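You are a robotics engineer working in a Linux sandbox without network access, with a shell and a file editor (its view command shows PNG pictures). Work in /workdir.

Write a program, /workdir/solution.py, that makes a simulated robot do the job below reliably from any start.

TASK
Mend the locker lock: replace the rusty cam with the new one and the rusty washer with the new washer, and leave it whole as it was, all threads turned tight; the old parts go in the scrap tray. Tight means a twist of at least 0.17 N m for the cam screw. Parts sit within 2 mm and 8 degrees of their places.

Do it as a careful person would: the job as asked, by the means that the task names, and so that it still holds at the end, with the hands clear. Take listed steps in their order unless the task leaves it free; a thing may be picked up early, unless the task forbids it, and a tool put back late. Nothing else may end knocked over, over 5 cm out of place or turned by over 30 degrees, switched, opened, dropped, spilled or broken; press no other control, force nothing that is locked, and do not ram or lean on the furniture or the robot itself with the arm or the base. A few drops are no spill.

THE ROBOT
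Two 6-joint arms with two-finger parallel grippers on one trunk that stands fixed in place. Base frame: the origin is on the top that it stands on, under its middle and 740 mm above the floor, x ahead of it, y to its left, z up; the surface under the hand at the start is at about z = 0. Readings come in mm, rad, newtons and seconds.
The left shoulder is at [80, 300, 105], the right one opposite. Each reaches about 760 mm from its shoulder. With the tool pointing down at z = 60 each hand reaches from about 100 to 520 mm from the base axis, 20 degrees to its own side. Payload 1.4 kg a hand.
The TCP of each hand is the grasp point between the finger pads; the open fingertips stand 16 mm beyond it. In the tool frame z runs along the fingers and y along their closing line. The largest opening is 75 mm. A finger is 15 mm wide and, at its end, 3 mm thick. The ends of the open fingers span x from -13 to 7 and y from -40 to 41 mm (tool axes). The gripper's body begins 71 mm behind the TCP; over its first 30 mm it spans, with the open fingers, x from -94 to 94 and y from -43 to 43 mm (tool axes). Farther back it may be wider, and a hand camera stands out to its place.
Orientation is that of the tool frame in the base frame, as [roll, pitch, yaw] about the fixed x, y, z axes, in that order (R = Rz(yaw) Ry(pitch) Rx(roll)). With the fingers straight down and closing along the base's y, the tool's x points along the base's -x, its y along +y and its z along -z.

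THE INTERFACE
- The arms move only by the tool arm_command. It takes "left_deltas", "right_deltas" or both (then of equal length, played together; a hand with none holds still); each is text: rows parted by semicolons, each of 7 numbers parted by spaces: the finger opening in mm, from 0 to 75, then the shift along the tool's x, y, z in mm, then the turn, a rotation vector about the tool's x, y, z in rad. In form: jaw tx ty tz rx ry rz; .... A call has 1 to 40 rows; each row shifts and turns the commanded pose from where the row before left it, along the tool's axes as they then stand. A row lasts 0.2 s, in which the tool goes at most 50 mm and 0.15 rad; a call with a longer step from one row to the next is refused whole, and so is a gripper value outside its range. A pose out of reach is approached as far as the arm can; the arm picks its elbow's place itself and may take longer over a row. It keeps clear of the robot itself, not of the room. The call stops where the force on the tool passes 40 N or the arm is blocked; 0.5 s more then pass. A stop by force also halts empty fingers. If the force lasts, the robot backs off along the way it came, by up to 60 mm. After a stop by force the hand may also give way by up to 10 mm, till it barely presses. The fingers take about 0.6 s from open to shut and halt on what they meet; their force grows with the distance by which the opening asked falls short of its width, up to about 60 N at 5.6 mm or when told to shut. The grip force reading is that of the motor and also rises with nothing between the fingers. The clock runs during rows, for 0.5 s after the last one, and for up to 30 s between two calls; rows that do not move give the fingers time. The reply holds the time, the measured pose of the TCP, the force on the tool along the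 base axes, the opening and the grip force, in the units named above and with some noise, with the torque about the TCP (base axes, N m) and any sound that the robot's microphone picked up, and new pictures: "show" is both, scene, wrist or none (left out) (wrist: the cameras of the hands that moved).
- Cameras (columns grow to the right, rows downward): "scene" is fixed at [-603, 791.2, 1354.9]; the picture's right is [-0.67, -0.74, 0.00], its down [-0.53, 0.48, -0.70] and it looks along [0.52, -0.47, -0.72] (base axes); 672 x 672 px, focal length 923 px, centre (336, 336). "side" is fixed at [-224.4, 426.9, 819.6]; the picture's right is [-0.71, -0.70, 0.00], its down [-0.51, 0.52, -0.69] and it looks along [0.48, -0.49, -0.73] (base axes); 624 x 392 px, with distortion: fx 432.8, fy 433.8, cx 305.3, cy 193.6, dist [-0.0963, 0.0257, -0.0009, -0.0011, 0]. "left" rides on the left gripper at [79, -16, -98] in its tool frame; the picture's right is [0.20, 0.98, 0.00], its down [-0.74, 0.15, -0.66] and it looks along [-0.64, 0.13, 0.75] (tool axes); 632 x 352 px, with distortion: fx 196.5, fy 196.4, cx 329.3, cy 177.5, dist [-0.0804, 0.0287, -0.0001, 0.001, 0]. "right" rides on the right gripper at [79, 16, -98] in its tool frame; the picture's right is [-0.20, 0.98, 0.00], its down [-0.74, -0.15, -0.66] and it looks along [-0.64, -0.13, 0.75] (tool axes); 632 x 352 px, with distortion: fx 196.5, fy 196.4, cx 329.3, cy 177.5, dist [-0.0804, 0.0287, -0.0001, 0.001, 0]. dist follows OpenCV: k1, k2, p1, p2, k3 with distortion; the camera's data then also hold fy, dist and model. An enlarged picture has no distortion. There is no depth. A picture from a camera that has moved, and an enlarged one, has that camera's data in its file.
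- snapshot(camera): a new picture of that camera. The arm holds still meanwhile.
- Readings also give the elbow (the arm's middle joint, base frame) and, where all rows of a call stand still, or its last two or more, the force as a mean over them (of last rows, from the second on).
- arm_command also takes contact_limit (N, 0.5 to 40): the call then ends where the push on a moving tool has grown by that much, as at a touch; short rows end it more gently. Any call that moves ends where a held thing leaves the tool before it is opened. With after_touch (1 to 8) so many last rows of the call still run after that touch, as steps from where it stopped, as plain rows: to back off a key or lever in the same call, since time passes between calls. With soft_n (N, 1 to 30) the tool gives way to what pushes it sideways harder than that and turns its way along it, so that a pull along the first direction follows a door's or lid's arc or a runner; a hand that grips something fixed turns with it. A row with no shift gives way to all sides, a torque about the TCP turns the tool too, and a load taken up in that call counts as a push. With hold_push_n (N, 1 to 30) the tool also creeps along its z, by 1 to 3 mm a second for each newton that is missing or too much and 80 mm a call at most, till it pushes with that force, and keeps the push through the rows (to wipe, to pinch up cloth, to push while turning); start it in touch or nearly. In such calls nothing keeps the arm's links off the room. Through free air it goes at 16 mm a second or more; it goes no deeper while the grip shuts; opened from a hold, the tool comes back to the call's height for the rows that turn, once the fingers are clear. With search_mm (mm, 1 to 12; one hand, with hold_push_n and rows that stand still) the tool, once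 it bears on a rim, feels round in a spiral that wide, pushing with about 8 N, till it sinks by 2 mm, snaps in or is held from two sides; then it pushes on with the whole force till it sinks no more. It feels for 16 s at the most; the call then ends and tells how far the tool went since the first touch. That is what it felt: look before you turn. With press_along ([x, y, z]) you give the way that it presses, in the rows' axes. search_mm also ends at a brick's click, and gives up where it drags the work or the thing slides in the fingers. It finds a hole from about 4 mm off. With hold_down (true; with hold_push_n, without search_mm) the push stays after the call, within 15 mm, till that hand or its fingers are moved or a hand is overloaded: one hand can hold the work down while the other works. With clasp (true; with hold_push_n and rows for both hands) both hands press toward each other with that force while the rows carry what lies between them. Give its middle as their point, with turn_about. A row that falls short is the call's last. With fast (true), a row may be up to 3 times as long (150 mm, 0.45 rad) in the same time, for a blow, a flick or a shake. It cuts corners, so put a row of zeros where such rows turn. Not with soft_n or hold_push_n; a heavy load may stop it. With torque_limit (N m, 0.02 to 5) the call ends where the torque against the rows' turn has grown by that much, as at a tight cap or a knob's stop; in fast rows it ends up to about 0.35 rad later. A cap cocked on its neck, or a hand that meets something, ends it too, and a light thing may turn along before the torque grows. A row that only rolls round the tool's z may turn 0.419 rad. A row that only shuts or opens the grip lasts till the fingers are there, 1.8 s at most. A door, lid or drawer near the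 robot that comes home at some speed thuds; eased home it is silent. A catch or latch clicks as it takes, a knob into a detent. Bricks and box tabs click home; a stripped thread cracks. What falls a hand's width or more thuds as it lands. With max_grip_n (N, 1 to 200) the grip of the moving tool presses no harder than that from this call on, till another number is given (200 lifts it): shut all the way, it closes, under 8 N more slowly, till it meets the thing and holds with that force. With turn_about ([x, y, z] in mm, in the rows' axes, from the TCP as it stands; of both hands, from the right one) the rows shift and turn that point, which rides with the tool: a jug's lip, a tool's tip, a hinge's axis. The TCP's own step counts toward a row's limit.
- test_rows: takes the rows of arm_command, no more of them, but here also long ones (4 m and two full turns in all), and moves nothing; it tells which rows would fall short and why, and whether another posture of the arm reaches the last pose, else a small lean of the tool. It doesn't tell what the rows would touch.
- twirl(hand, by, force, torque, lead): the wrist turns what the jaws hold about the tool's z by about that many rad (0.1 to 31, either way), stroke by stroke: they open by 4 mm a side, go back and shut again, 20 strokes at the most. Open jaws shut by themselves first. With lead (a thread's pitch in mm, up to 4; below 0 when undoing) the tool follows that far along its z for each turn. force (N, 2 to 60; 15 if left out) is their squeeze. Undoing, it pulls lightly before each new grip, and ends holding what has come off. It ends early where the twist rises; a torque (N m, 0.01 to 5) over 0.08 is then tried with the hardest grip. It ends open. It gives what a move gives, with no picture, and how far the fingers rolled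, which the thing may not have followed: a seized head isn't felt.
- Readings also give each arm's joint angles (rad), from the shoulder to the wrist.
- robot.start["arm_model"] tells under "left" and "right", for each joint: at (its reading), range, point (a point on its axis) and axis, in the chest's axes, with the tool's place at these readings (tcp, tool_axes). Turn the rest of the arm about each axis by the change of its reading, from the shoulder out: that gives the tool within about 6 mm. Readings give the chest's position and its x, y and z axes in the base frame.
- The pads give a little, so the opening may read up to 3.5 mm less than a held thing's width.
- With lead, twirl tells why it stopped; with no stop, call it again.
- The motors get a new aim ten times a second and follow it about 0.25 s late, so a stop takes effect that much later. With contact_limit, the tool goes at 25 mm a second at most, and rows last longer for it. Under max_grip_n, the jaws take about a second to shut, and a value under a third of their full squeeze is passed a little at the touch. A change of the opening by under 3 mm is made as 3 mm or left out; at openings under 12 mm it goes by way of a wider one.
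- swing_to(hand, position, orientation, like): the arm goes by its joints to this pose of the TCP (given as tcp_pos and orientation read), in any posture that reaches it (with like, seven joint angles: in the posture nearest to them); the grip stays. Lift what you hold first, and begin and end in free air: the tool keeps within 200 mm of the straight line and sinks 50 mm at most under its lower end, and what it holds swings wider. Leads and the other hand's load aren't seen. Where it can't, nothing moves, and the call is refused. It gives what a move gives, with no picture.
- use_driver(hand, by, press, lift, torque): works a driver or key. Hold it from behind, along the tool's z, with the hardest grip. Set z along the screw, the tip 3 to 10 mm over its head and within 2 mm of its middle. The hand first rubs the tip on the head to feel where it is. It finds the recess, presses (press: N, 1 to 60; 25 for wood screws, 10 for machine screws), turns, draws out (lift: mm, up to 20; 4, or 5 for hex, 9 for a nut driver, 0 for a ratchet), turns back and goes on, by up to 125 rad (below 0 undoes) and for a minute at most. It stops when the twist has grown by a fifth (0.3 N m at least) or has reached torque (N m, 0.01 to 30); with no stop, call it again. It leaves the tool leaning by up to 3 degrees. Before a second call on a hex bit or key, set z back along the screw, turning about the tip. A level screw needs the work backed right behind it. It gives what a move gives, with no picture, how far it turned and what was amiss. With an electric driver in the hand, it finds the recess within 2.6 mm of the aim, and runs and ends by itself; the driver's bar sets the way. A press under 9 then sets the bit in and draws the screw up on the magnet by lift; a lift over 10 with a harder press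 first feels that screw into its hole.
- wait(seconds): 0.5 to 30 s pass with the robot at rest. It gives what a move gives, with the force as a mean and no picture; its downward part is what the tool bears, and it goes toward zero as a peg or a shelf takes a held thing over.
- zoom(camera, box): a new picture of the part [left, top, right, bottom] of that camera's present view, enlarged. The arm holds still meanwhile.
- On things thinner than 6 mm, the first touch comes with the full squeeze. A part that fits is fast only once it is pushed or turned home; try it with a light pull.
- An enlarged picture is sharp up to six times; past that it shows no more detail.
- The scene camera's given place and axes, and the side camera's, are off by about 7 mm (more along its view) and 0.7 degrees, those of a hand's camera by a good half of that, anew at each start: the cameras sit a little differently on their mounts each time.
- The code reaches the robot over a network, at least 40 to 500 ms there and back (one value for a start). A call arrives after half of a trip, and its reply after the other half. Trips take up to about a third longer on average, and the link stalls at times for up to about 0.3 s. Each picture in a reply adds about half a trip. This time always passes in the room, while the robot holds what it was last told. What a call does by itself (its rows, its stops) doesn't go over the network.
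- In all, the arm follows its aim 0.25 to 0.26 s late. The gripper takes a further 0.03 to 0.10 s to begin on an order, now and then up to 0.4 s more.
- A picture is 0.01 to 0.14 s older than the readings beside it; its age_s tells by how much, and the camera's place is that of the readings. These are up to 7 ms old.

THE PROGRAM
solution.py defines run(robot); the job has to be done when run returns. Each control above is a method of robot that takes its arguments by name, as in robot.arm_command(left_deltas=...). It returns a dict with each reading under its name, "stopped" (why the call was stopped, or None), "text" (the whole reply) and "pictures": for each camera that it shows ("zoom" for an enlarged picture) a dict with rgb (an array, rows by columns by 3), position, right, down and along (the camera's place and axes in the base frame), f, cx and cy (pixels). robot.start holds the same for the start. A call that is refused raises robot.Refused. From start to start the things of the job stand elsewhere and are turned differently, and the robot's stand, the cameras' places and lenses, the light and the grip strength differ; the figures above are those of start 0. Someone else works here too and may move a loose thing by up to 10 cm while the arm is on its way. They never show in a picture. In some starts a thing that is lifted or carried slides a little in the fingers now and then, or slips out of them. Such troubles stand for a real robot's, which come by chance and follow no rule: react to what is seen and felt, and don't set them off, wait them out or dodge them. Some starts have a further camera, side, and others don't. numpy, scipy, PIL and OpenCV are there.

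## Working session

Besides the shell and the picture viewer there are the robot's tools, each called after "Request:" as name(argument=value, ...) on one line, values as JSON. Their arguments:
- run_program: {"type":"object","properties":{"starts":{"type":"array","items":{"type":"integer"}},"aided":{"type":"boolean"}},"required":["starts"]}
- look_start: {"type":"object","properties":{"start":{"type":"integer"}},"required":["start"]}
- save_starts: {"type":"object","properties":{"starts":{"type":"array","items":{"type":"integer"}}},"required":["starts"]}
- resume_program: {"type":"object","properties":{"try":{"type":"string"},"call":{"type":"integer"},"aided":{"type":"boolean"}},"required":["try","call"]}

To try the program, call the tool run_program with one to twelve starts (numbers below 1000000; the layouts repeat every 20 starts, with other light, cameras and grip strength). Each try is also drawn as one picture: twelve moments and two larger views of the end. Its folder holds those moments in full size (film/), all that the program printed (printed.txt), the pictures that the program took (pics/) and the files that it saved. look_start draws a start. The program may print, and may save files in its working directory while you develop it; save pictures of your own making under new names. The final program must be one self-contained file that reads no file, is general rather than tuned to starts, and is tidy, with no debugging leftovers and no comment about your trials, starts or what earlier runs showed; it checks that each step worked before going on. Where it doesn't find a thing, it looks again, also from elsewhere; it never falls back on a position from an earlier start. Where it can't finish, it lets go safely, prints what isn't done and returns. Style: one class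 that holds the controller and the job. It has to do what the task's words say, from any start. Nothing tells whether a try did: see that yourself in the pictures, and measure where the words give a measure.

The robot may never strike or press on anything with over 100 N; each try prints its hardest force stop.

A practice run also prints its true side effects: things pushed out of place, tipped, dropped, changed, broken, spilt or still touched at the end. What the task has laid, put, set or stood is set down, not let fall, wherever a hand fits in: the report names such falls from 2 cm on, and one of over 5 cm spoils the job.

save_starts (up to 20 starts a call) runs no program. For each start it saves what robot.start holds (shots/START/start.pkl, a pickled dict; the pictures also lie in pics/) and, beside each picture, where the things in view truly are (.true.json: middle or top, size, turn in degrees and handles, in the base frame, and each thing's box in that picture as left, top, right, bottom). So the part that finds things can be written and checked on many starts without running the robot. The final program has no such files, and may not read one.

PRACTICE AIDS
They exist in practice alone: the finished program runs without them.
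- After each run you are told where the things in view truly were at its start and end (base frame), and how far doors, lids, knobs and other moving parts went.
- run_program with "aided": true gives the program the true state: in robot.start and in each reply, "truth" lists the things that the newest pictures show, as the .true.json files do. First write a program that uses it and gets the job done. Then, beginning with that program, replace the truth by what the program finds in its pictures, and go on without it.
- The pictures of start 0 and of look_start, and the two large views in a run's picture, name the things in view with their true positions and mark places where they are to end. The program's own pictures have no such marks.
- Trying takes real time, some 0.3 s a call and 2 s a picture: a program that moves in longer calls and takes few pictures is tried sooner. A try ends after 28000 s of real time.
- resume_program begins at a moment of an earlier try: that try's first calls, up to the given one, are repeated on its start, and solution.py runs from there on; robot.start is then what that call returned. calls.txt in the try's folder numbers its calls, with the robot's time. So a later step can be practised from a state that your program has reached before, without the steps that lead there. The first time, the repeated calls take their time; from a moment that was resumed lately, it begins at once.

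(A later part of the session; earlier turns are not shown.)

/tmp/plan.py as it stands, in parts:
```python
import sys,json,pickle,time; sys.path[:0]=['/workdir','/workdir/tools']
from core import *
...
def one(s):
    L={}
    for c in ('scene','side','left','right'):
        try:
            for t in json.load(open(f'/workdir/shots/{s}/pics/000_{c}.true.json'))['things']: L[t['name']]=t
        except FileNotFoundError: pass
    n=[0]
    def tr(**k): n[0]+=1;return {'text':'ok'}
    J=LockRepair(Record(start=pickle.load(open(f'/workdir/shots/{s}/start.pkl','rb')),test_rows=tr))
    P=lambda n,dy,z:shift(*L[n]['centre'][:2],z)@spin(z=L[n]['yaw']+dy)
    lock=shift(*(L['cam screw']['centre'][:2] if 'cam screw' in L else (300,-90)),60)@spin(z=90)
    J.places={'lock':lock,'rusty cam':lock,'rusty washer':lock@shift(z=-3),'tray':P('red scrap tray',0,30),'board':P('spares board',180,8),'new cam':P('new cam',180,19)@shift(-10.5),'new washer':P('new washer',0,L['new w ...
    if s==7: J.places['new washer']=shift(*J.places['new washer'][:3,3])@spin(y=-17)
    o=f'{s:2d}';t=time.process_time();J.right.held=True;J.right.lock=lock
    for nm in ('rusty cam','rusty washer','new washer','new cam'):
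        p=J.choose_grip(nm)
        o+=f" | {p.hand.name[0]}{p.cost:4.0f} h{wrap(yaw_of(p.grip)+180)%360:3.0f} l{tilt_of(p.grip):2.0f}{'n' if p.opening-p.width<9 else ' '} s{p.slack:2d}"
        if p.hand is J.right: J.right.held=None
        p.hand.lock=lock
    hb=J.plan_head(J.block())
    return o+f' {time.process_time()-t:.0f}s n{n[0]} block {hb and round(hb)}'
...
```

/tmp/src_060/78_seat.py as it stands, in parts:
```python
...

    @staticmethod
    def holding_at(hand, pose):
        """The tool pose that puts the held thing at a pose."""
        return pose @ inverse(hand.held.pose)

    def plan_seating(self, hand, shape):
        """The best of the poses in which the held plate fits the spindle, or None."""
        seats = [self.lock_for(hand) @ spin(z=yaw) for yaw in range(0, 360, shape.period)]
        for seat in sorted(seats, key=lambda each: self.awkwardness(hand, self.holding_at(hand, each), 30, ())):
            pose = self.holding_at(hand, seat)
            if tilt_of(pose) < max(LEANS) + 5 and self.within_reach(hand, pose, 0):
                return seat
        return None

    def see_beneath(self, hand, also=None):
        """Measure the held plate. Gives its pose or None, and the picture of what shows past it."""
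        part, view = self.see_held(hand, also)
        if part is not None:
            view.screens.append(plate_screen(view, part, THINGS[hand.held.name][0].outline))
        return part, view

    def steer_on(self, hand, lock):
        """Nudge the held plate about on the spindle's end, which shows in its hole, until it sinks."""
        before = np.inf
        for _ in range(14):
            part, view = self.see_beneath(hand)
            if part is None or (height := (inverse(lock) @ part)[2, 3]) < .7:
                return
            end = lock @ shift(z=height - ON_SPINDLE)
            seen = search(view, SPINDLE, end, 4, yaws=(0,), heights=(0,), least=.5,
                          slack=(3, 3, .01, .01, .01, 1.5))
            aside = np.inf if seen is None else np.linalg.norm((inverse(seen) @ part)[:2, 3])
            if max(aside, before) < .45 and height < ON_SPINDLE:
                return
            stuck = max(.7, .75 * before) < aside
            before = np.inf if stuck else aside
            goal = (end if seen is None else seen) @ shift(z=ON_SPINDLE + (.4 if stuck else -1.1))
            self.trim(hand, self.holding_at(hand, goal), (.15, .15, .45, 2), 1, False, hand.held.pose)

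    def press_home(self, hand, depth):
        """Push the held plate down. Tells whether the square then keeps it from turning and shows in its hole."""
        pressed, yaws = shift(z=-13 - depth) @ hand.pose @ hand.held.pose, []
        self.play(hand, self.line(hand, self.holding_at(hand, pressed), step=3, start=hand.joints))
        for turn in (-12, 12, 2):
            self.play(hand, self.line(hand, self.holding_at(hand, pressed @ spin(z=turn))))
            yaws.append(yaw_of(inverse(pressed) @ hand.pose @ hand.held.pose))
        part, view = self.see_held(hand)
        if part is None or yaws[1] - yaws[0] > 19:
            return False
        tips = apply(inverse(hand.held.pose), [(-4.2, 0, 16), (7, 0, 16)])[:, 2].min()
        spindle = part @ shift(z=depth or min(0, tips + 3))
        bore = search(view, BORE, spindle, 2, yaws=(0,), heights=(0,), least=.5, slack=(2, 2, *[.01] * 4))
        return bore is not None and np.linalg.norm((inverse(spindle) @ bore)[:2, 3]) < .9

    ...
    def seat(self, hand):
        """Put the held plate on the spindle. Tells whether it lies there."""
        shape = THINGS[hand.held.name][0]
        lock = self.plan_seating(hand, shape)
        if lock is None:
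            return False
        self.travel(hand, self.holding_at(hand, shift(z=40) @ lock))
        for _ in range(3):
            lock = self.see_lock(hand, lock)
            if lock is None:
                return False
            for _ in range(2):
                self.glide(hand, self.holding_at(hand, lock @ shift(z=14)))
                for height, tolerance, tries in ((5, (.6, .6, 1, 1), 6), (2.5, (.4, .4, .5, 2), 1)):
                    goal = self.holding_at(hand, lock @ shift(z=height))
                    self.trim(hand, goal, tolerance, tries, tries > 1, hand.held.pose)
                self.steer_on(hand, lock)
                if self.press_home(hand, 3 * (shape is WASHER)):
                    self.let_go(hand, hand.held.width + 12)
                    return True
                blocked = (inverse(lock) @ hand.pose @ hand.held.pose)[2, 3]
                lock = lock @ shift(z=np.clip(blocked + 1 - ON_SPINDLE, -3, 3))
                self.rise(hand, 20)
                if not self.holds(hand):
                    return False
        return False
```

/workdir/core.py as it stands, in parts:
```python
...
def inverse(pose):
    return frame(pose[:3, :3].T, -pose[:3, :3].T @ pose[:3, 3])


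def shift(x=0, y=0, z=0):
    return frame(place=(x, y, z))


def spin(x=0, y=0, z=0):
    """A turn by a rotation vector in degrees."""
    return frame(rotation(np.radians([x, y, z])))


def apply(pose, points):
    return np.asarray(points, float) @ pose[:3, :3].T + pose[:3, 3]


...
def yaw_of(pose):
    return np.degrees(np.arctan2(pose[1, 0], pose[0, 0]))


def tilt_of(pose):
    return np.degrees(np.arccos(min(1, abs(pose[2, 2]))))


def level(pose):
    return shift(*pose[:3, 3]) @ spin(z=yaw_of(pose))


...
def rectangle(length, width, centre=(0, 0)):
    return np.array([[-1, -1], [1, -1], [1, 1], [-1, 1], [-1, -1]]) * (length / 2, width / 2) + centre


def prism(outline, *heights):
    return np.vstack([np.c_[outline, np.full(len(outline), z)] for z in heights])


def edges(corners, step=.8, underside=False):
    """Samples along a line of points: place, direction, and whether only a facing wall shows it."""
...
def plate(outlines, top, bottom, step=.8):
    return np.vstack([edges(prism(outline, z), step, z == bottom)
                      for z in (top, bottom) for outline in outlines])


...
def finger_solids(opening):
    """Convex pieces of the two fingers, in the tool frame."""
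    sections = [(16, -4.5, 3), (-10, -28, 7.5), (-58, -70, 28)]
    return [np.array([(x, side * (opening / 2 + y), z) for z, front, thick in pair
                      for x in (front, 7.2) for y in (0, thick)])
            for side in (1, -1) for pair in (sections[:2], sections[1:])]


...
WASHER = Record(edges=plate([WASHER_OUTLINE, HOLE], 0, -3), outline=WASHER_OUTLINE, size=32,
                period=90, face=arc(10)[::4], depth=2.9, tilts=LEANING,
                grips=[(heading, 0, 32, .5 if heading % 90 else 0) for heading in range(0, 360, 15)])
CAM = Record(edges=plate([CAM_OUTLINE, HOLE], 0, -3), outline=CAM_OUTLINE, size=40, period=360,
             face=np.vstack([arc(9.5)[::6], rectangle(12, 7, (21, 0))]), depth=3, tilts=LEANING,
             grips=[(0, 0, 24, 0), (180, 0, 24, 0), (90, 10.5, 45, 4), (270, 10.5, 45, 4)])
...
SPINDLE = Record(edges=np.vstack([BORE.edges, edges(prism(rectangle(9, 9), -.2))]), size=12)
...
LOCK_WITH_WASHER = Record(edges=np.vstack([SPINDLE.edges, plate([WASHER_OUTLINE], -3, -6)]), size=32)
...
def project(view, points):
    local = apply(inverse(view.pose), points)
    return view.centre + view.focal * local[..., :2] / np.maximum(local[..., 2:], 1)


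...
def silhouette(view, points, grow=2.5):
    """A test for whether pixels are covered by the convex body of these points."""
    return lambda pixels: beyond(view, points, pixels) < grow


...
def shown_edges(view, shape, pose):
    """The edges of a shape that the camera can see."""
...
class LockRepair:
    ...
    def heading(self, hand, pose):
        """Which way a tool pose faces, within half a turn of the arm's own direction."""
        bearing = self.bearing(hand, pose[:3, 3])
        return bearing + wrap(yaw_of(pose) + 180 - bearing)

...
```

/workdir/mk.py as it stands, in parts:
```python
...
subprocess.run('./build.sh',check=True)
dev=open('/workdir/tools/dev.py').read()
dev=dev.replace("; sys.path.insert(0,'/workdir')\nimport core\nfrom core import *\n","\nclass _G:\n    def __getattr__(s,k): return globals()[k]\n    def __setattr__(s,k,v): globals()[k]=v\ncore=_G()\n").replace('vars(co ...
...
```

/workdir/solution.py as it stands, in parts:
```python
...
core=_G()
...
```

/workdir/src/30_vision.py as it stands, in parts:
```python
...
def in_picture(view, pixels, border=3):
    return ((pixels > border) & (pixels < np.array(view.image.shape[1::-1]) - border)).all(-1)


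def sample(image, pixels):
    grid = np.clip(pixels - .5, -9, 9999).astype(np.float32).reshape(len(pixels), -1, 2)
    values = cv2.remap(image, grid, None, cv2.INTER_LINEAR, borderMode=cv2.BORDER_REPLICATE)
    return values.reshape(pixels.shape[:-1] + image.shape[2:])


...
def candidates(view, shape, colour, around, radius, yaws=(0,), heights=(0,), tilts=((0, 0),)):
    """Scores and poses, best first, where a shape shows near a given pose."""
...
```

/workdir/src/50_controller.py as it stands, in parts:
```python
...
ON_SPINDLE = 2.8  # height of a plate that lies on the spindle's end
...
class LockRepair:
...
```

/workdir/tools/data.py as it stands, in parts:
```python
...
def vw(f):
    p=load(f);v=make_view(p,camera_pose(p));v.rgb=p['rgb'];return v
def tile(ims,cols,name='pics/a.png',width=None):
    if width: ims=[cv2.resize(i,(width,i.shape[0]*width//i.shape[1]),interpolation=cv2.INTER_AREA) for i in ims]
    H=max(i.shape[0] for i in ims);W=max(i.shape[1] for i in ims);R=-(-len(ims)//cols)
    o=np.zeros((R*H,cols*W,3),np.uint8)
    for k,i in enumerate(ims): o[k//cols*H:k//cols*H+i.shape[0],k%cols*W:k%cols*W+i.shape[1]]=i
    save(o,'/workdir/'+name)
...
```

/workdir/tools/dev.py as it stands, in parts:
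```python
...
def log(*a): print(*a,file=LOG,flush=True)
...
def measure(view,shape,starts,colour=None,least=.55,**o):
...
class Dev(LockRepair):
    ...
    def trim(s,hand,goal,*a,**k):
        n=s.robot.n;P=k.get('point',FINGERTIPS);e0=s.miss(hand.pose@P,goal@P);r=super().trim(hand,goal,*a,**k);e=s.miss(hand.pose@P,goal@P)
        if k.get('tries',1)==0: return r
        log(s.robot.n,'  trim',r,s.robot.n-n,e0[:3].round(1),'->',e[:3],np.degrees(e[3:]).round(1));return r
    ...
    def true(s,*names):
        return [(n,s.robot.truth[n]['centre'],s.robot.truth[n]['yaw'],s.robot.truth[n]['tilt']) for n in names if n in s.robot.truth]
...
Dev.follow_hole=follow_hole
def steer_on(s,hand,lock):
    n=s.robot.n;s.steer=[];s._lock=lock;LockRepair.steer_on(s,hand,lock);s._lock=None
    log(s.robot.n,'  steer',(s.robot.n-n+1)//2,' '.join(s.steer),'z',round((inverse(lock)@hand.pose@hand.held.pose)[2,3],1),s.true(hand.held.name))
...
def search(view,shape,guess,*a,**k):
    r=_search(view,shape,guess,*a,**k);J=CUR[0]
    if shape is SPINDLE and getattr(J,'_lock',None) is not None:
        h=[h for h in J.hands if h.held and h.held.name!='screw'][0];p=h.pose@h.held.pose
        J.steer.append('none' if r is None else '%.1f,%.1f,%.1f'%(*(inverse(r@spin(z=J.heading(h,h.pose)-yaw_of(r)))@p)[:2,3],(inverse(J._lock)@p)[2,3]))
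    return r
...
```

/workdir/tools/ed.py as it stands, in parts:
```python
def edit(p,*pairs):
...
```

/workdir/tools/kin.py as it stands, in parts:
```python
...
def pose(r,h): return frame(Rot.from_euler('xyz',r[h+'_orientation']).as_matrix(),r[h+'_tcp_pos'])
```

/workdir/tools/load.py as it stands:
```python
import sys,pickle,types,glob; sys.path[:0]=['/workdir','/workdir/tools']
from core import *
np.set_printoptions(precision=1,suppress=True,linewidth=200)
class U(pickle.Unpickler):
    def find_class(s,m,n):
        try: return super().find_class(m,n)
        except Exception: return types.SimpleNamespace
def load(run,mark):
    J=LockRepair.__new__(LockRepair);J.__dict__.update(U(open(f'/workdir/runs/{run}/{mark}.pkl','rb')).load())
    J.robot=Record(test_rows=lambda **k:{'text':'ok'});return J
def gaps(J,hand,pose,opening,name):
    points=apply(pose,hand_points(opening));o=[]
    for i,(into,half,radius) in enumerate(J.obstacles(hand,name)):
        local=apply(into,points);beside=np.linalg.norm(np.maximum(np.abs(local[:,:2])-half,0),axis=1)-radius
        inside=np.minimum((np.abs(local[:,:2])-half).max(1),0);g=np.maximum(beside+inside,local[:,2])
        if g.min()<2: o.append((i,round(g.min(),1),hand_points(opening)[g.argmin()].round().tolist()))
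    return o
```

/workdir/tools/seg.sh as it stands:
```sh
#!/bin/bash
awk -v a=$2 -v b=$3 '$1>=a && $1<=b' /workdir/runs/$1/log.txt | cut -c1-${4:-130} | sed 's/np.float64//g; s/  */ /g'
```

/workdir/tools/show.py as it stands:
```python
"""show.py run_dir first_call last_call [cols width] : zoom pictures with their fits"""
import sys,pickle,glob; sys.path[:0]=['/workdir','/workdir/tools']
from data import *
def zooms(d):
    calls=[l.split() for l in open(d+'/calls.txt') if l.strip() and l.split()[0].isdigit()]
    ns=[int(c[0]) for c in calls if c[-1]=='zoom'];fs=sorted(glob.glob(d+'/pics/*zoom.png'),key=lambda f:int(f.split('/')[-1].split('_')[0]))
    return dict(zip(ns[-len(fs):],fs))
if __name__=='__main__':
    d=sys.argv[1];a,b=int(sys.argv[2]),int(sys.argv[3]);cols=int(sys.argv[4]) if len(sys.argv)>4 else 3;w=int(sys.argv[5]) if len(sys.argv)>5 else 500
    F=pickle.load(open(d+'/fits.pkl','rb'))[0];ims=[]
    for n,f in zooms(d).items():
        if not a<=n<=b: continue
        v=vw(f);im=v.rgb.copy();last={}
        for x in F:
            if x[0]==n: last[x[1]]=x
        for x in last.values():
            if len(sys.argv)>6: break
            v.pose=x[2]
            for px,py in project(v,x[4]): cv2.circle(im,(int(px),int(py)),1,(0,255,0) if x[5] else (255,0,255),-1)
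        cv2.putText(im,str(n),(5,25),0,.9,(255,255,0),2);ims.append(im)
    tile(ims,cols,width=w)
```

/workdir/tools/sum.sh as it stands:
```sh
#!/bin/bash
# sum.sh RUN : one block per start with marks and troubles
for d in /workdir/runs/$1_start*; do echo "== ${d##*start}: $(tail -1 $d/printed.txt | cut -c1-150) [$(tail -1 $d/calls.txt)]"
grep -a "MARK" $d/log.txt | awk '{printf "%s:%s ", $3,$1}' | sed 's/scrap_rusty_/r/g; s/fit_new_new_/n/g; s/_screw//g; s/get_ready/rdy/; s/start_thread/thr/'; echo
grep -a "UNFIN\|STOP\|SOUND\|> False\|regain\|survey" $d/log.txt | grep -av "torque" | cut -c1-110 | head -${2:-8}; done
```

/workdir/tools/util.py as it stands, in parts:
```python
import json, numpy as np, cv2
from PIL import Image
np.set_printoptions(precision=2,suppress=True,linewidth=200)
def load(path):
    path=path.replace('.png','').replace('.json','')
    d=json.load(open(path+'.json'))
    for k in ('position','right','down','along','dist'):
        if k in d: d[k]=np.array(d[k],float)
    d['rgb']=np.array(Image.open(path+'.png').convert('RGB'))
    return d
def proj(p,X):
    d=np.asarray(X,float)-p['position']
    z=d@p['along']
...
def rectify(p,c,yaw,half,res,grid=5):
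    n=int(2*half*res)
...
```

```bash
cd /workdir && cat > /tmp/e5.py <<'EOF'
import sys; sys.path.insert(0,'/workdir/tools')
from ed import edit
edit('src/78_seat.py',
 (('    def steer_on','    def press_home'),'''    @staticmethod
    def see_spindle(view, shape, guess):
        """The pose of the spindle's end, or None. It shows in the hole, and the washer shows past a cam."""
        if shape is WASHER:
            return search(view, SPINDLE, guess, 4, yaws=(0,), heights=(0,), least=.5,
                          slack=(3, 3, .01, .01, .01, 1.5))
        starts = [guess @ shift(x, y) for x, y in product((-3, 0, 3), repeat=2)]
        for each in (SPINDLE, LOCK_WITH_WASHER):
            starts += [pose for _, pose in candidates(view, each, None, guess, 5, (-3, 0, 3), (0, -2))[:3]]
        return measure(view, LOCK_WITH_WASHER, starts, share=.18, slack=(3, 3, 1, .01, .01, 1.5), reach=1.2)

    def steer_on(self, hand, shape, lock):
        """Nudge the held plate about on the spindle's end until it sinks. Gives the lock as last seen."""
        before, blind = np.inf, 0
        for _ in range(14):
            part, view = self.see_beneath(hand)
            if part is None or blind > 4 or (height := (inverse(lock) @ part)[2, 3]) < .7:
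                break
            end = lock if shape is CAM else lock @ shift(z=min(height - ON_SPINDLE, 1))
            seen, aside = self.see_spindle(view, shape, end), np.inf
            blind = blind + 1 if seen is None else 0
            if seen is not None:
                lock, end = seen @ inverse(end) @ lock, seen
                aside, height = np.linalg.norm((inverse(lock) @ part)[:2, 3]), (inverse(lock) @ part)[2, 3]
            if max(aside, before) < .45 and height < ON_SPINDLE:
                break
            stuck = max(.7, .75 * before) < aside
            before = np.inf if stuck else aside
            goal = end @ shift(z=ON_SPINDLE + (.4 if stuck else -1.1))
            self.trim(hand, self.holding_at(hand, goal), (.15, .15, .45, 2), 1, False, hand.held.pose)
        return lock

'''),
 ("                self.steer_on(hand, lock)\n","                lock = self.steer_on(hand, shape, lock)\n"))
edit('tools/dev.py',
 (('def steer_on(s,hand,lock):','def press_home'),'''def steer_on(s,hand,shape,lock):
    n=s.robot.n;s.steer=[];s._h=hand;lock=LockRepair.steer_on(s,hand,shape,lock)
    log(s.robot.n,'  steer',hand.name,round(tilt_of(hand.pose)),(s.robot.n-n+1)//2,' '.join(s.steer),'z',round((inverse(lock)@hand.pose@hand.held.pose)[2,3],1),s.true(hand.held.name));return lock
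Dev.steer_on=steer_on
def see_spindle(J,view,shape,guess):
    r=LockRepair.see_spindle(view,shape,guess);h=J._h;p=h.pose@h.held.pose
    J.steer.append('none' if r is None else '%.1f,%.1f,%.1f'%tuple((inverse(r@spin(z=J.heading(h,h.pose)-yaw_of(r)))@p)[:3,3]))
    return r
Dev.see_spindle=see_spindle
'''))
EOF
python3 /tmp/e5.py && ./build.sh && sed -i 's/hb=J.plan_head(J.block())/hb=J.plan_heading(J.at_block)/' /tmp/plan.py && time python3 /tmp/plan.py
```

```text
 0 | l  11 h180 l15  s15 | l  12 h180 l15  s15 | l  11 h  0 l15  s15 | l  17 h180 l15  s15 14s n2 block 61
 1 | l  11 h180 l15  s15 | l  11 h180 l15  s15 | l  17 h255 l15  s15 | l  17 h180 l15  s15 14s n0 block 4
 2 | r  21 h  0 l 0  s15 | r   9 h  0 l 0  s15 | r   2 h270 l 0  s15 | r  10 h  0 l 0  s15 10s n1 block 5
 3 | l   7 h180 l10  s15 | l   8 h180 l10  s15 | l   7 h 60 l10  s15 | l  13 h180 l10  s15 3s n0 block None
 4 | r  18 h  0 l 0  s15 | r   6 h  0 l 0  s15 | r   4 h150 l 0  s15 | r  10 h  0 l 0  s15 8s n2 block 87
 5 | r  18 h  0 l 0  s15 | r   6 h  0 l 0  s15 | r  20 h 90 l 0  s15 | r  11 h  0 l 0  s15 8s n1 block 116
 6 | r  19 h  0 l 0  s15 | r   7 h  0 l 0  s15 | r  40 h 75 l 5  s15 | r  11 h  0 l 0  s15 8s n2 block 118
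 7 | l  11 h180 l15  s15 | l  11 h180 l15  s15 | l  91 h180 l37  s15 | l  17 h180 l15  s15 13s n7 block 83
 8 | l  16 h180 l20  s15 | l  15 h210 l15  s15 | r  21 h 45 l10n s15 | r  10 h  0 l 0  s15 14s n5 block 69
 9 | l  11 h180 l15  s15 | l  11 h180 l15  s15 | l  12 h 45 l15  s15 | l  17 h180 l15  s15 12s n1 block -44
10 | l   8 h180 l10  s15 | l   8 h180 l10  s15 | l   6 h225 l10  s15 | l  12 h180 l10  s15 14s n1 block 162
11 | l  11 h180 l15  s15 | l  12 h180 l15  s15 | l  27 h210 l15  s15 | l  17 h180 l15  s15 15s n7 block 110
12 | l  11 h180 l15  s15 | l  12 h180 l15  s15 | l  13 h 75 l15  s15 | l  17 h180 l15  s15 13s n1 block -33
13 | r  18 h  0 l 0  s15 | r   6 h  0 l 0  s15 | r  25 h 15 l10n s15 | r  11 h  0 l 0  s15 8s n7 block 144
14 | l  11 h180 l15  s15 | l  11 h180 l15  s15 | l  18 h180 l15  s15 | l  18 h180 l15  s15 14s n7 block 66
15 | r  18 h  0 l 0  s15 | r   6 h  0 l 0  s15 | r   7 h180 l 0n s15 | r  10 h  0 l 0  s15 9s n2 block 97
16 | r  19 h  0 l 0  s15 | r   7 h  0 l 0  s15 | r  14 h 60 l 0n s15 | r  10 h  0 l 0  s15 9s n2 block 73
17 | l   7 h180 l10  s15 | l   8 h180 l10  s15 | l  27 h330 l10  s15 | l  12 h270 l 5  s15 14s n0 block 169
18 | l  23 h180 l25  s15 | l  19 h195 l20  s15 | r  30 h 45 l 0  s15 | r   9 h  0 l 0  s15 14s n2 block 60
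19 | l  11 h180 l15  s15 | l  11 h180 l15  s15 | l  52 h 75 l15  s15 | l  17 h180 l15  s15 15s n1 block 123
real	2m1.454s
user	3m50.854s
sys	0m0.184s
```

```bash
cd /workdir && tools/sum.sh 060 4 | sed -n '/== 86/,/== 87/p'; grep -a "MARK" runs/060_start86/log.txt; awk '$1>=225' runs/060_start86/log.txt | grep -a "plan\|pick\|trim False\|STOP\|SOUND\|find\|UNFIN" | cut -c1-140 | sed 's/  */ /g' | head -70
```

```text
== 86: Stopped, as the new washer can't be picked up. Not done: fit the new washer; fit the new cam; put the screw back and tighten it; check the lock. [381 750.6 s arm_command]
rdy:30 unscrew:140 park:167 rcam:193 rwasher:217 
235 pick ['.', 'new washer'] -> False w 59.9 39.1 t 491.6
267 pick ['.', 'new washer'] -> False w 59.9 45.5 t 546.9
286 pick ['.', 'new washer'] -> False w 59.9 38.5 t 581.8
315 STOP stopped in row 1 (right hand): the held thing left the tool; the commanded pose is now the measured o
== 87: Stopped, as the new cam is out of reach. Not done: fit the new cam; put the screw back and tighten it; check the lock. [482 735.4 s arm_command]
30 MARK get_ready 51.2
140 MARK unscrew 319.4
167 MARK park_screw 360.4
193 MARK scrap_rusty_cam 408.6
217 MARK scrap_rusty_washer 458.7
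235 trim False 12 [ 7.4 -0.8 -12.4] -> [14.54 2.54 -8.73] [ 1.7 -5.5 -0.1]
235 pick ['.', 'new washer'] -> False w 59.9 39.1 t 491.6
237 find ['right', 'new washer'] -> w 59.9 39.4 t 493.4
238 plan right cost 42.3 h255 l20 open 46 slack 15
242 plan right cost 39.4 h255 l20 open 46 slack 8
267 pick ['.', 'new washer'] -> False w 59.9 45.5 t 546.9
269 find ['right', 'new washer'] -> w 59.9 45.5 t 548.4
269 plan right cost 42.2 h0 l10 open 39 slack 15
272 plan right cost 51.6 h0 l10 open 39 slack 8
286 trim False 12 [ -6.7 1. -32. ] -> [ -5.89 1.37 -32.55] [ 0.5 2.9 -0.5]
286 pick ['.', 'new washer'] -> False w 59.9 38.5 t 581.8
288 find ['right', 'new washer'] -> w 59.9 38.7 t 583.5
288 plan right cost 48.7 h240 l20 open 46 slack 15
291 plan right cost 47.3 h240 l20 open 46 slack 8
315 STOP stopped in row 1 (right hand): the held thing left the tool; the commanded pose is now the measured one
321 pick ['.', 'new washer'] -> False w 59.9 45.5 t 638.2
323 find ['right', 'new washer'] -> w 59.9 45.5 t 639.8
323 plan right cost 47.4 h225 l20 open 46 slack 15
326 plan right cost 41.4 h225 l20 open 46 slack 8
340 trim False 12 [ 1.2 -3.6 -11.9] -> [-1.3 -2.11 -2.74] [-0.2 -0.1 -0.3]
340 pick ['.', 'new washer'] -> False w 59.9 45.5 t 671.7
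342 find ['right', 'new washer'] -> w 59.9 45.5 t 673.7
342 plan right cost 47.3 h225 l20 open 46 slack 15
345 plan right cost 47.5 h225 l20 open 46 slack 8
368 trim False 8 [-1.4 -2.6 -7.7] -> [-2.98 -4.95 -3.22] [-0.6 -0.7 -0.5]
368 pick ['.', 'new washer'] -> False w 59.9 45.5 t 717.5
370 find ['right', 'new washer'] -> w 59.9 45.5 t 719.4
370 plan right cost 48.2 h45 l10 open 46 slack 15
373 plan right cost 54.2 h75 l10 open 46 slack 8
375 pick ['.', 'new washer'] -> False w 59.9 60.5 t 736.5
377 find ['right', 'new washer'] -> w 59.9 60.5 t 739.4
UNFINISHED the new washer can't be picked up ['run', 'go', '<lambda>', 'run', 'f', 'fit_new', 'fetch']
```

```bash
cd /workdir && ls runs/060_start86/film | head -20; python3 tools/show.py runs/060_start86 217 245 3 520; tools/seg.sh 060_start86 217 267 120 | head -50
```

```text
00_0s.png
01_25s.png
02_53s.png
03_99s.png
04_132s.png
05_172s.png
06_219s.png
07_278s.png
08_356s.png
09_503s.png
10_625s.png
11_751s.png
217 red (array([212.9, 167.9, 35.8]), 80)
217 find ['right', 'tray'] -> w 59.9 42.5 t 458.7
217 in_tray ['rusty washer'] -> True w 59.9 42.5 t 458.7
217 MARK scrap_rusty_washer 458.7
218 plan right cost 36.1 h30 l10 open 46 slack 15
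220 fit WASHER OK 0.83 0.62 [ 201.88 -155.23 8.44] yaw 66.8 [ 11.6 -19.8]
221 fit BOARD OK 0.78 0.56 [171.02 -83.66 7.47] yaw 123.4 [ 0.1 -0.9]
221 plan right cost 41.8 h15 l10 open 39 slack 8
223 fit WASHER OK 0.89 0.60 [ 201.59 -156.6 8.75] yaw 66.9 [ 11.9 -19.7]
235 trim False 12 [ 7.4 -0.8 -12.4] -> [14.54 2.54 -8.73] [ 1.7 -5.5 -0.1]
235 pick ['.', 'new washer'] -> False w 59.9 39.1 t 491.6
237 fit WASHER OK 0.92 0.56 [ 201.25 -156.6 8.72] yaw 66.5 [ 9.8 -19.9]
237 find ['right', 'new washer'] -> w 59.9 39.4 t 493.4
238 plan right cost 42.3 h255 l20 open 46 slack 15
240 fit WASHER OK 0.90 0.72 [ 197.79 -156.98 9.23] yaw 67.0 [ 11.9 -19.1]
241 fit BOARD OK 0.81 0.46 [167.9 -86.5 7.09] yaw 123.0 [ 0.1 -0.3]
242 plan right cost 39.4 h255 l20 open 46 slack 8
244 fit WASHER OK 0.91 0.72 [ 195.89 -155.92 9.56] yaw 67.2 [ 12.2 -19.3]
248 trim True 4 [ -0.1 -2.9 -12.3] -> [-0.71 0.02 0.13] [ 0.9 -0.7 -0.2]
249 fit WASHER OK 0.89 0.71 [ 195.4 -156.12 9.51] yaw 67.2 [ 12.3 -19.3]
254 trim True 5 [-2.5 1.1 -5.7] -> [-0.86 -0.68 -0.52] [ 0.7 -0.9 -0.2]
256 fit WASHER OK 0.90 0.72 [ 204.74 -152.43 9.59] yaw 73.8 [ 11.7 -18.6]
263 trim True 7 [ 5.6 -0.5 -1.8] -> [ 2.61 1.14 -1. ] [ 0.8 -0.7 0.8]
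267 let_go ['right', 46] -> w 59.9 45.5 t 546.9
267 pick ['.', 'new washer'] -> False w 59.9 45.5 t 546.9
```

View /workdir/pics/a.png

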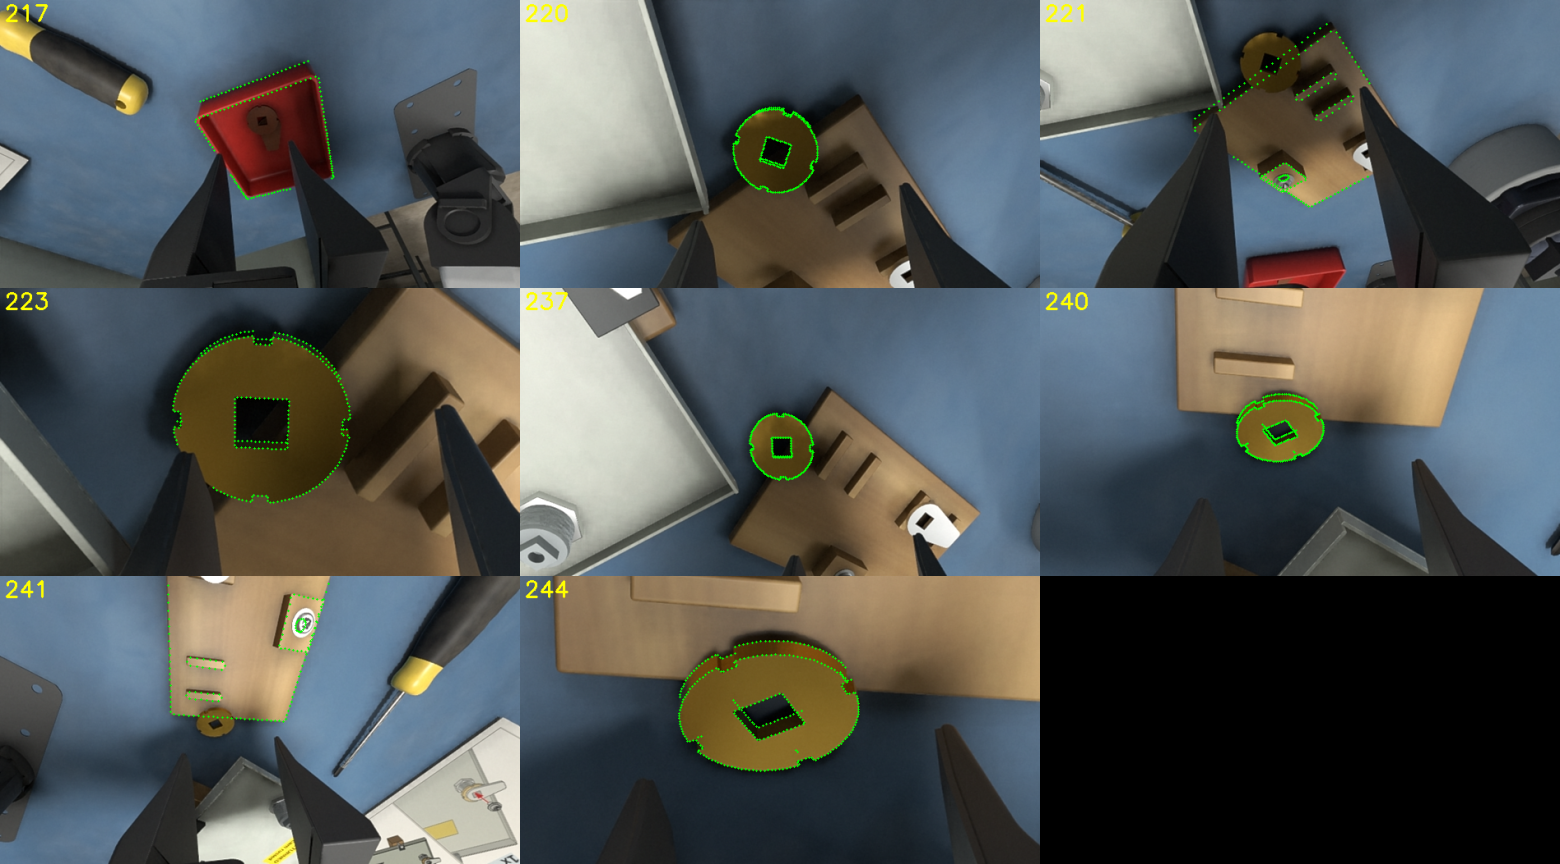

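```bash
cd /workdir && cat > /tmp/t5.py <<'EOF'
import sys; sys.path[:0]=['/workdir','/workdir/tools']
from load import *
from data import vw,tile
from show import zooms
import core,os
RIM=np.vstack([plate([rectangle(248,198,(-106,-21))],-12,-25,3),edges(prism(rectangle(244,194,(-106,-21)),-12),3),
   edges(prism(rectangle(244,194,(-106,-21))[::-1],-24),3,True)])
def one(a):
    run,n=a
    d='/workdir/runs/'+run;F=pickle.load(open(d+'/fits.pkl','rb'))[0];Z=zooms(d);J=load(run,'get_ready')
    f=[f for f in F if f[0]==n][-1];part=[f for f in F if f[0]<=n and f[1]=='WASHER' and f[5]][-1][3]
    v=vw(Z[n]);v.pose=f[2];im=v.rgb.copy();hand=J.right;tool=v.pose@inverse(hand.mount)
    v.screens=[silhouette(v,apply(tool,s),4) for s in finger_solids(60)]
    door=level(hand.lock);near=shift(*apply(inverse(door),part[:3,3])[:2],-12)
    rows=RIM-np.r_[near[:3,3],0,0,0,0];rows=rows[np.linalg.norm(rows[:,:2],axis=1)<110]
    sh=Record(edges=rows,size=60);got=[];_f=core.fit
    def fit(*a,**k): got.append(_f(*a,**k));return got[-1]
    core.fit=fit;r=core.search(v,sh,door@near,20,yaws=(-6,-3,0,3,6),heights=(0,),least=.5,share=.1,slack=(8,8,2,2,2,4));core.fit=_f
    b=max(got,key=lambda f:f.score)
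    for T,c in((door@near,(255,0,255)),(b.pose,(0,255,0))):
        for px,py in project(v,apply(T,shown_edges(v,sh,T)[:,:3])): cv2.circle(im,(int(px),int(py)),1,c,-1)
    print(run,n,round(b.score,2),round(b.share,2),(inverse(door@near)@b.pose)[:3,3],round(yaw_of(inverse(door)@b.pose),1))
    return im
L=[('060_start86',n) for n in (220,221,237,241,271,290,325,344,372)]
ims=[]
for a in L:
    try: ims.append(one(a))
    except Exception as e: print(a,repr(e))
tile(ims,3,width=520)
EOF
python3 /tmp/t5.py; grep -a "BOARD" runs/060_start86/log.txt | awk '{printf "%s ",$1}'
```

```text
060_start86 220 0.49 0.42 [10.6  -4.33 -1.17] 1.1
060_start86 221 0.58 0.46 [ 9.88 -4.1  -0.92] 1.2
060_start86 237 0.64 0.7 [13.59 -4.73 -1.23] 1.0
060_start86 241 0.67 0.45 [14.89  0.03 -0.53] -1.9
060_start86 271 0.38 0.49 [ 9.9  -2.98  0.17] -0.0
060_start86 290 0.76 0.3 [17.32 -1.03 -1.4 ] -0.1
060_start86 325 0.74 0.26 [20.38 -0.56 -1.51] 0.4
060_start86 344 0.75 0.26 [20.13 -0.41 -1.92] 0.2
060_start86 372 0.65 0.44 [17.26 -5.37 -1.32] 0.2
17 143 221 241 272 291 326 345 373 
```

View /workdir/pics/a.png

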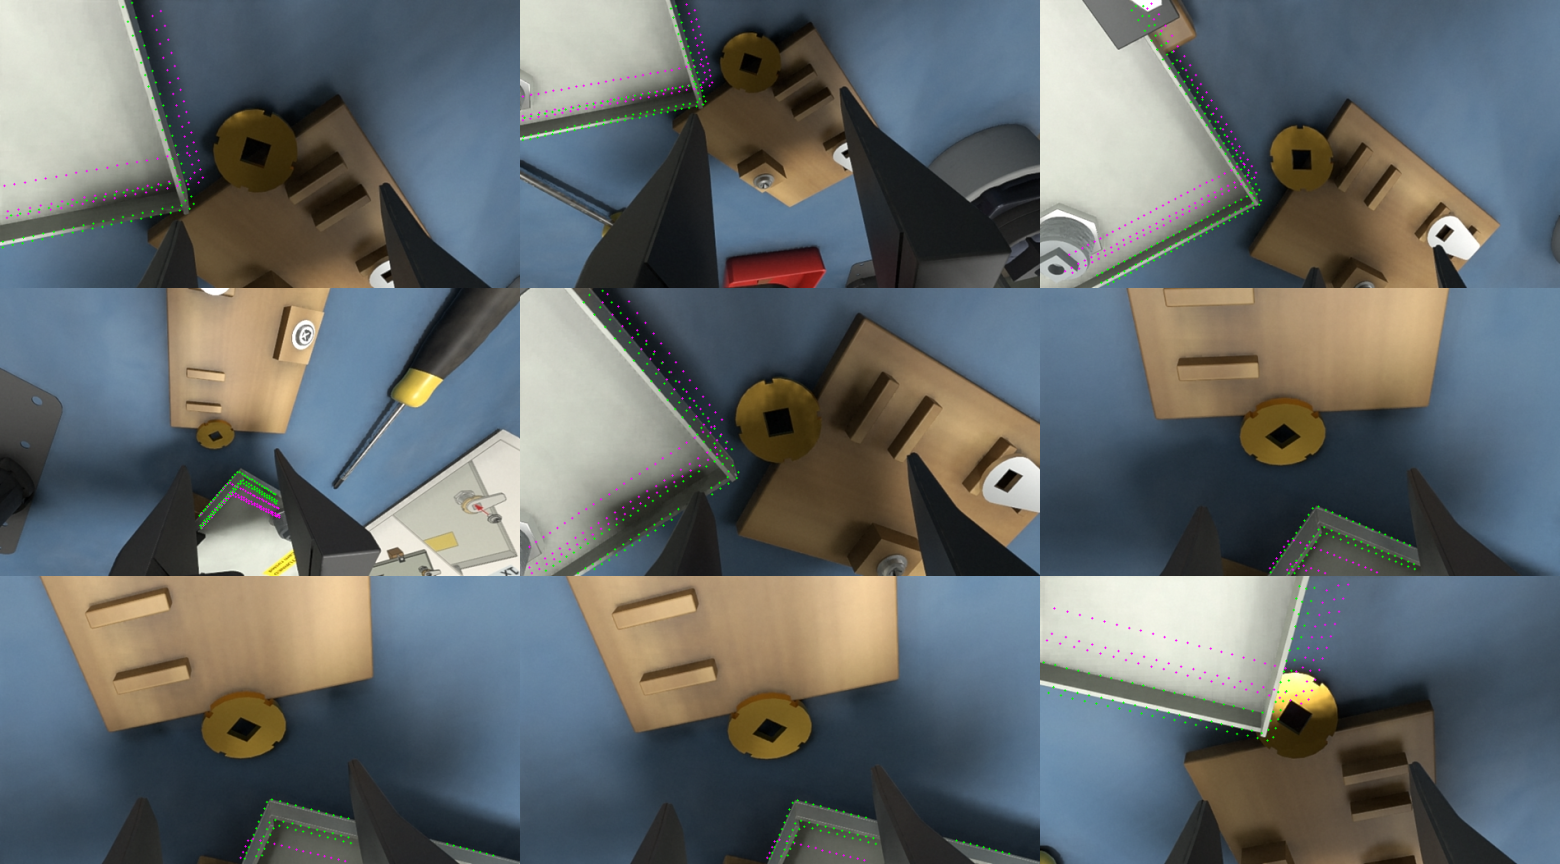

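```bash
cd /workdir && python3 - <<'EOF'
import json
for s in (0,3,6,8,13):
    L={}
    for c in ('scene','side','left','right'):
        try:
            for t in json.load(open(f'/workdir/shots/{s}/pics/000_{c}.true.json'))['things']: L[t['name']]=t
        except FileNotFoundError: pass
    print(s)
    for n,t in L.items():
        if s==0 or 'door' in n or 'screw' in n and 'driver' not in n: print('  ',{k:v for k,v in t.items() if k not in('box',)})
EOF
```

```text
0
   {'name': 'new washer', 'centre': [183.0, 151.0, 2.0], 'size': [32.0, 32.0, 3.0], 'yaw': -78.0, 'tilt': 0, 'foot_top_z': [0.0, 3.0]}
   {'name': 'new cam', 'centre': [188.0, 63.0, 18.0], 'size': [45.0, 24.0, 3.0], 'yaw': -114.0, 'tilt': 0, 'foot_top_z': [16.0, 19.0]}
   {'name': 'cam screw', 'centre': [300.0, -90.0, 57.0], 'size': [15.0, 15.0, 15.0], 'yaw': -90.0, 'tilt': 0, 'foot_top_z': [50.0, 65.0]}
   {'name': 'rusty cam', 'centre': [300.0, -79.0, 58.0], 'size': [45.0, 24.0, 3.0], 'yaw': -90.0, 'tilt': 0, 'foot_top_z': [57.0, 60.0]}
   {'name': 'rusty washer', 'centre': [300.0, -90.0, 55.0], 'size': [32.0, 32.0, 3.0], 'yaw': -90.0, 'tilt': 0, 'foot_top_z': [54.0, 57.0]}
   {'name': 'scrap tray', 'top': [270.0, 260.0, 4.0], 'size': [120.0, 100.0], 'yaw': -98.0}
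   {'name': 'red scrap tray', 'centre': [270.0, 260.0, 15.0], 'size': [130.0, 110.0, 30.0], 'yaw': -98.0, 'tilt': 0, 'foot_top_z': [0.0, 30.0]}
   {'name': 'leaflet', 'centre': [602.0, -145.0, 133.0], 'size': [420.0, 193.0, 265.0], 'yaw': -87.0, 'tilt': 0, 'foot_top_z': [0.0, 265.0]}
   {'name': 'cross screwdriver', 'centre': [338.0, 6.0, 15.0], 'size': [204.0, 34.0, 31.0], 'yaw': -78.0, 'tilt': 0, 'foot_top_z': [0.0, 31.0], 'handles': [[326.0, 61.0, 15.0]]}
   {'name': 'spares board', 'centre': [197.0, 21.0, 10.0], 'size': [140.0, 100.0, 20.0], 'yaw': -114.0, 'tilt': 0, 'foot_top_z': [0.0, 20.0]}
3
   {'name': 'cam screw', 'centre': [300.0, -40.0, 57.0], 'size': [15.0, 15.0, 15.0], 'yaw': -90.0, 'tilt': 0, 'foot_top_z': [50.0, 65.0]}
6
   {'name': 'cam screw', 'centre': [300.0, -190.0, 57.0], 'size': [15.0, 15.0, 15.0], 'yaw': -90.0, 'tilt': 0, 'foot_top_z': [50.0, 65.0]}
8
   {'name': 'cam screw', 'centre': [250.0, -140.0, 57.0], 'size': [15.0, 15.0, 15.0], 'yaw': -90.0, 'tilt': 0, 'foot_top_z': [50.0, 65.0]}
13
   {'name': 'cam screw', 'centre': [300.0, -190.0, 57.0], 'size': [15.0, 15.0, 15.0], 'yaw': -90.0, 'tilt': 0, 'foot_top_z': [50.0, 65.0]}
```

```bash
cd /workdir && cat > /tmp/t6.py <<'EOF'
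import sys; sys.path[:0]=['/workdir','/workdir/tools']
from load import *
from data import vw,tile
from show import zooms
import core,os
ims=[]
for s in (81,83,86,89,90,96):
    run=f'060_start{s}';d='/workdir/runs/'+run;F=pickle.load(open(d+'/fits.pkl','rb'))[0];Z=zooms(d);J=load(run,'get_ready')
    f=[f for f in F if f[1]=='STACK' and f[5] and f[0]<=J.n-9][-1] if s!=86 else [f for f in F if f[1]=='STACK' and f[5]][0]
    v=vw(Z[f[0]]);v.pose=f[2];im=v.rgb.copy()
    for z,c in((-12,(0,255,0)),(-24,(255,0,255))):
        for px,py in project(v,apply(f[3],edges(prism(rectangle(248,198,(-106,-21)),z),3)[:,:3])): cv2.circle(im,(int(px),int(py)),1,c,-1)
    for px,py in project(v,apply(f[3],edges(prism(rectangle(258,198,(-101,-21)),-12),3)[:,:3])): cv2.circle(im,(int(px),int(py)),1,(255,255,0),-1)
    ims.append(im)
tile(ims,2,width=700)
EOF
python3 /tmp/t6.py
```

```text
(no output)
```

View /workdir/pics/a.png

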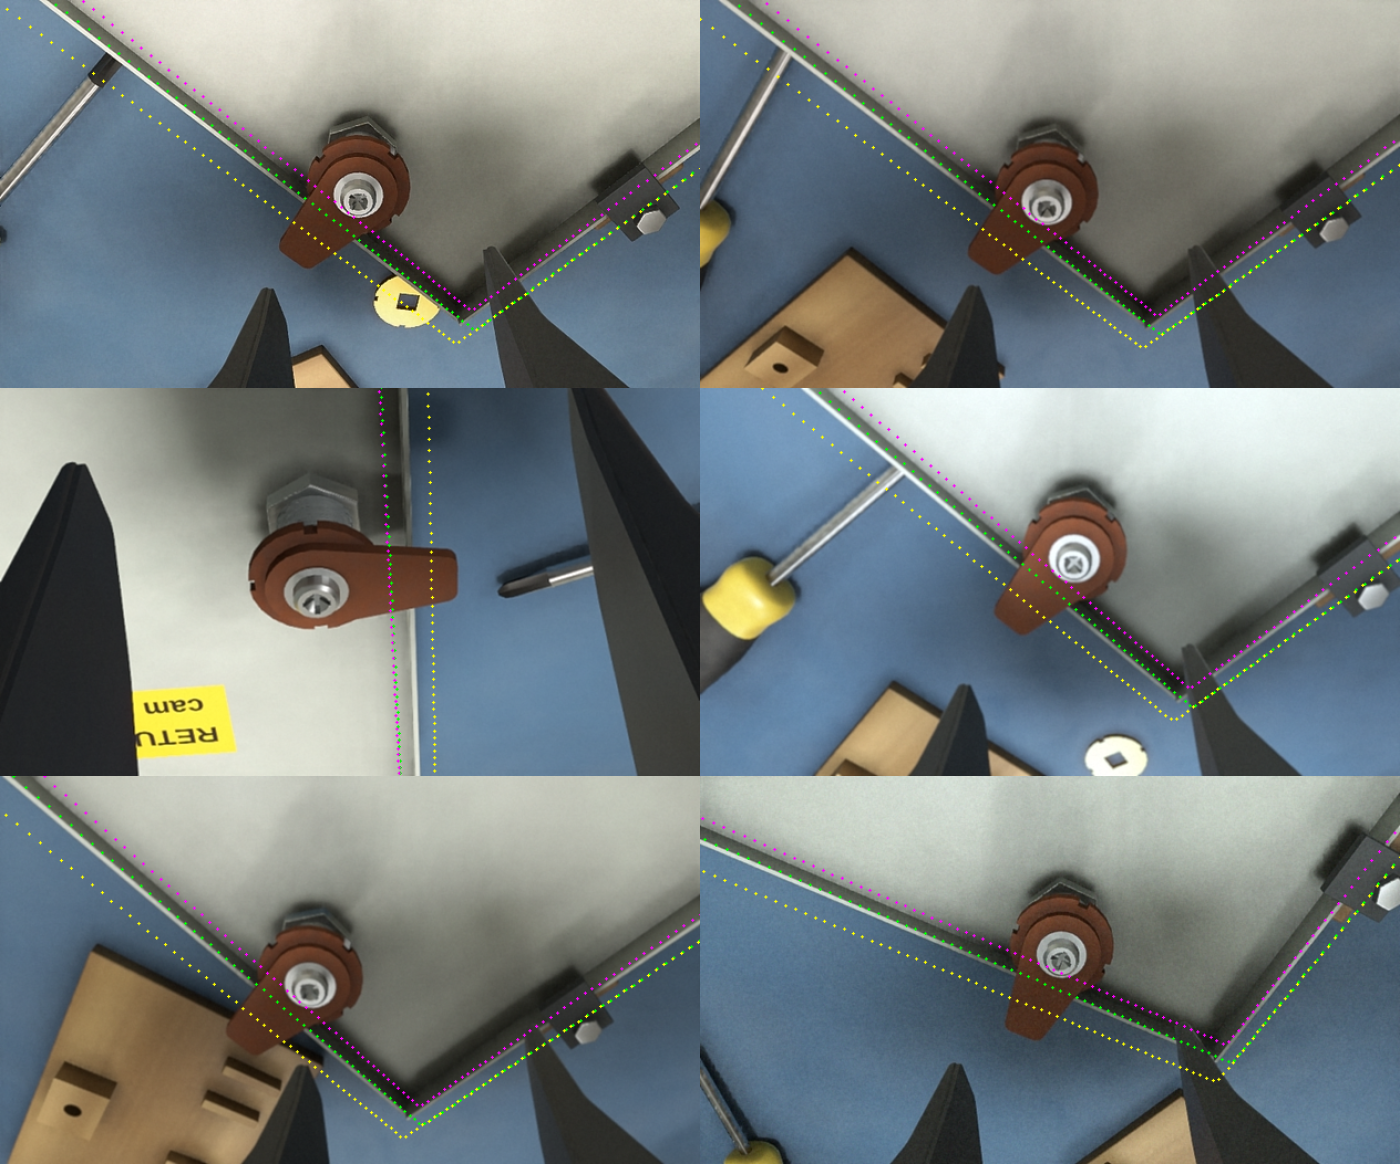

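```bash
cd /workdir && cat > /tmp/t7.py <<'EOF'
import sys; sys.path[:0]=['/workdir','/workdir/tools']
from load import *
from data import vw,tile
from show import zooms
X=np.arange(12,32,.5);Y=np.arange(62,86,.5);Zs=np.arange(-26,-6,1.)
SX=np.zeros((len(X),len(Zs)));SY=np.zeros((len(Y),len(Zs)))
for s in (81,82,83,84,85,86,87,89,90,91,93,96):
    run=f'060_start{s}';d='/workdir/runs/'+run;F=pickle.load(open(d+'/fits.pkl','rb'))[0];Z=zooms(d);J=load(run,'get_ready')
    for f in [f for f in F if f[1]=='STACK' and f[5] and f[0]<=J.n]:
        v=vw(Z[f[0]]);v.pose=f[2];g=np.log(v.image.mean(2,keepdims=True)+10).astype(np.float32)
        for S,A,mk in((SX,X,lambda a,z:np.c_[np.full(30,a),np.linspace(-50,50,30),np.full(30,z)]),(SY,Y,lambda a,z:np.c_[np.linspace(-35,15,30),np.full(30,a),np.full(30,z)])):
            for i,a in enumerate(A):
                for j,z in enumerate(Zs):
                    P=[project(v,apply(f[3],mk(a+o,z))) for o in(-2,0,2)]
                    ok=in_picture(v,P[1]);b=[sample(g,p).ravel() for p in P]
                    S[i,j]+=(np.clip(np.minimum(b[1]-b[0],b[1]-b[2]),0,.3)*ok).sum()
for S,A in((SX,X),(SY,Y)):
    print([(float(z),float(A[S[:,j].argmax()]),int(S[:,j].max())) for j,z in enumerate(Zs)])
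EOF
python3 /tmp/t7.py
```

```text
[(-26.0, 26.5, 245), (-25.0, 26.0, 261), (-24.0, 25.5, 289), (-23.0, 25.0, 293), (-22.0, 24.0, 343), (-21.0, 23.5, 424), (-20.0, 23.5, 444), (-19.0, 23.0, 384), (-18.0, 22.5, 323), (-17.0, 22.0, 287), (-16.0, 21.0, 271), (-15.0, 20.5, 259), (-14.0, 20.0, 242), (-13.0, 19.5, 221), (-12.0, 19.0, 205), (-11.0, 18.5, 190), (-10.0, 18.0, 172), (-9.0, 17.5, 157), (-8.0, 17.0, 148), (-7.0, 16.5, 141)]
[(-26.0, 80.0, 53), (-25.0, 79.5, 54), (-24.0, 79.0, 56), (-23.0, 78.5, 58), (-22.0, 78.0, 62), (-21.0, 77.5, 67), (-20.0, 77.0, 73), (-19.0, 76.5, 76), (-18.0, 75.5, 82), (-17.0, 75.0, 86), (-16.0, 74.5, 86), (-15.0, 73.5, 84), (-14.0, 73.0, 85), (-13.0, 72.5, 82), (-12.0, 72.0, 77), (-11.0, 71.5, 71), (-10.0, 71.0, 66), (-9.0, 70.5, 61), (-8.0, 69.5, 57), (-7.0, 69.0, 55)]
```

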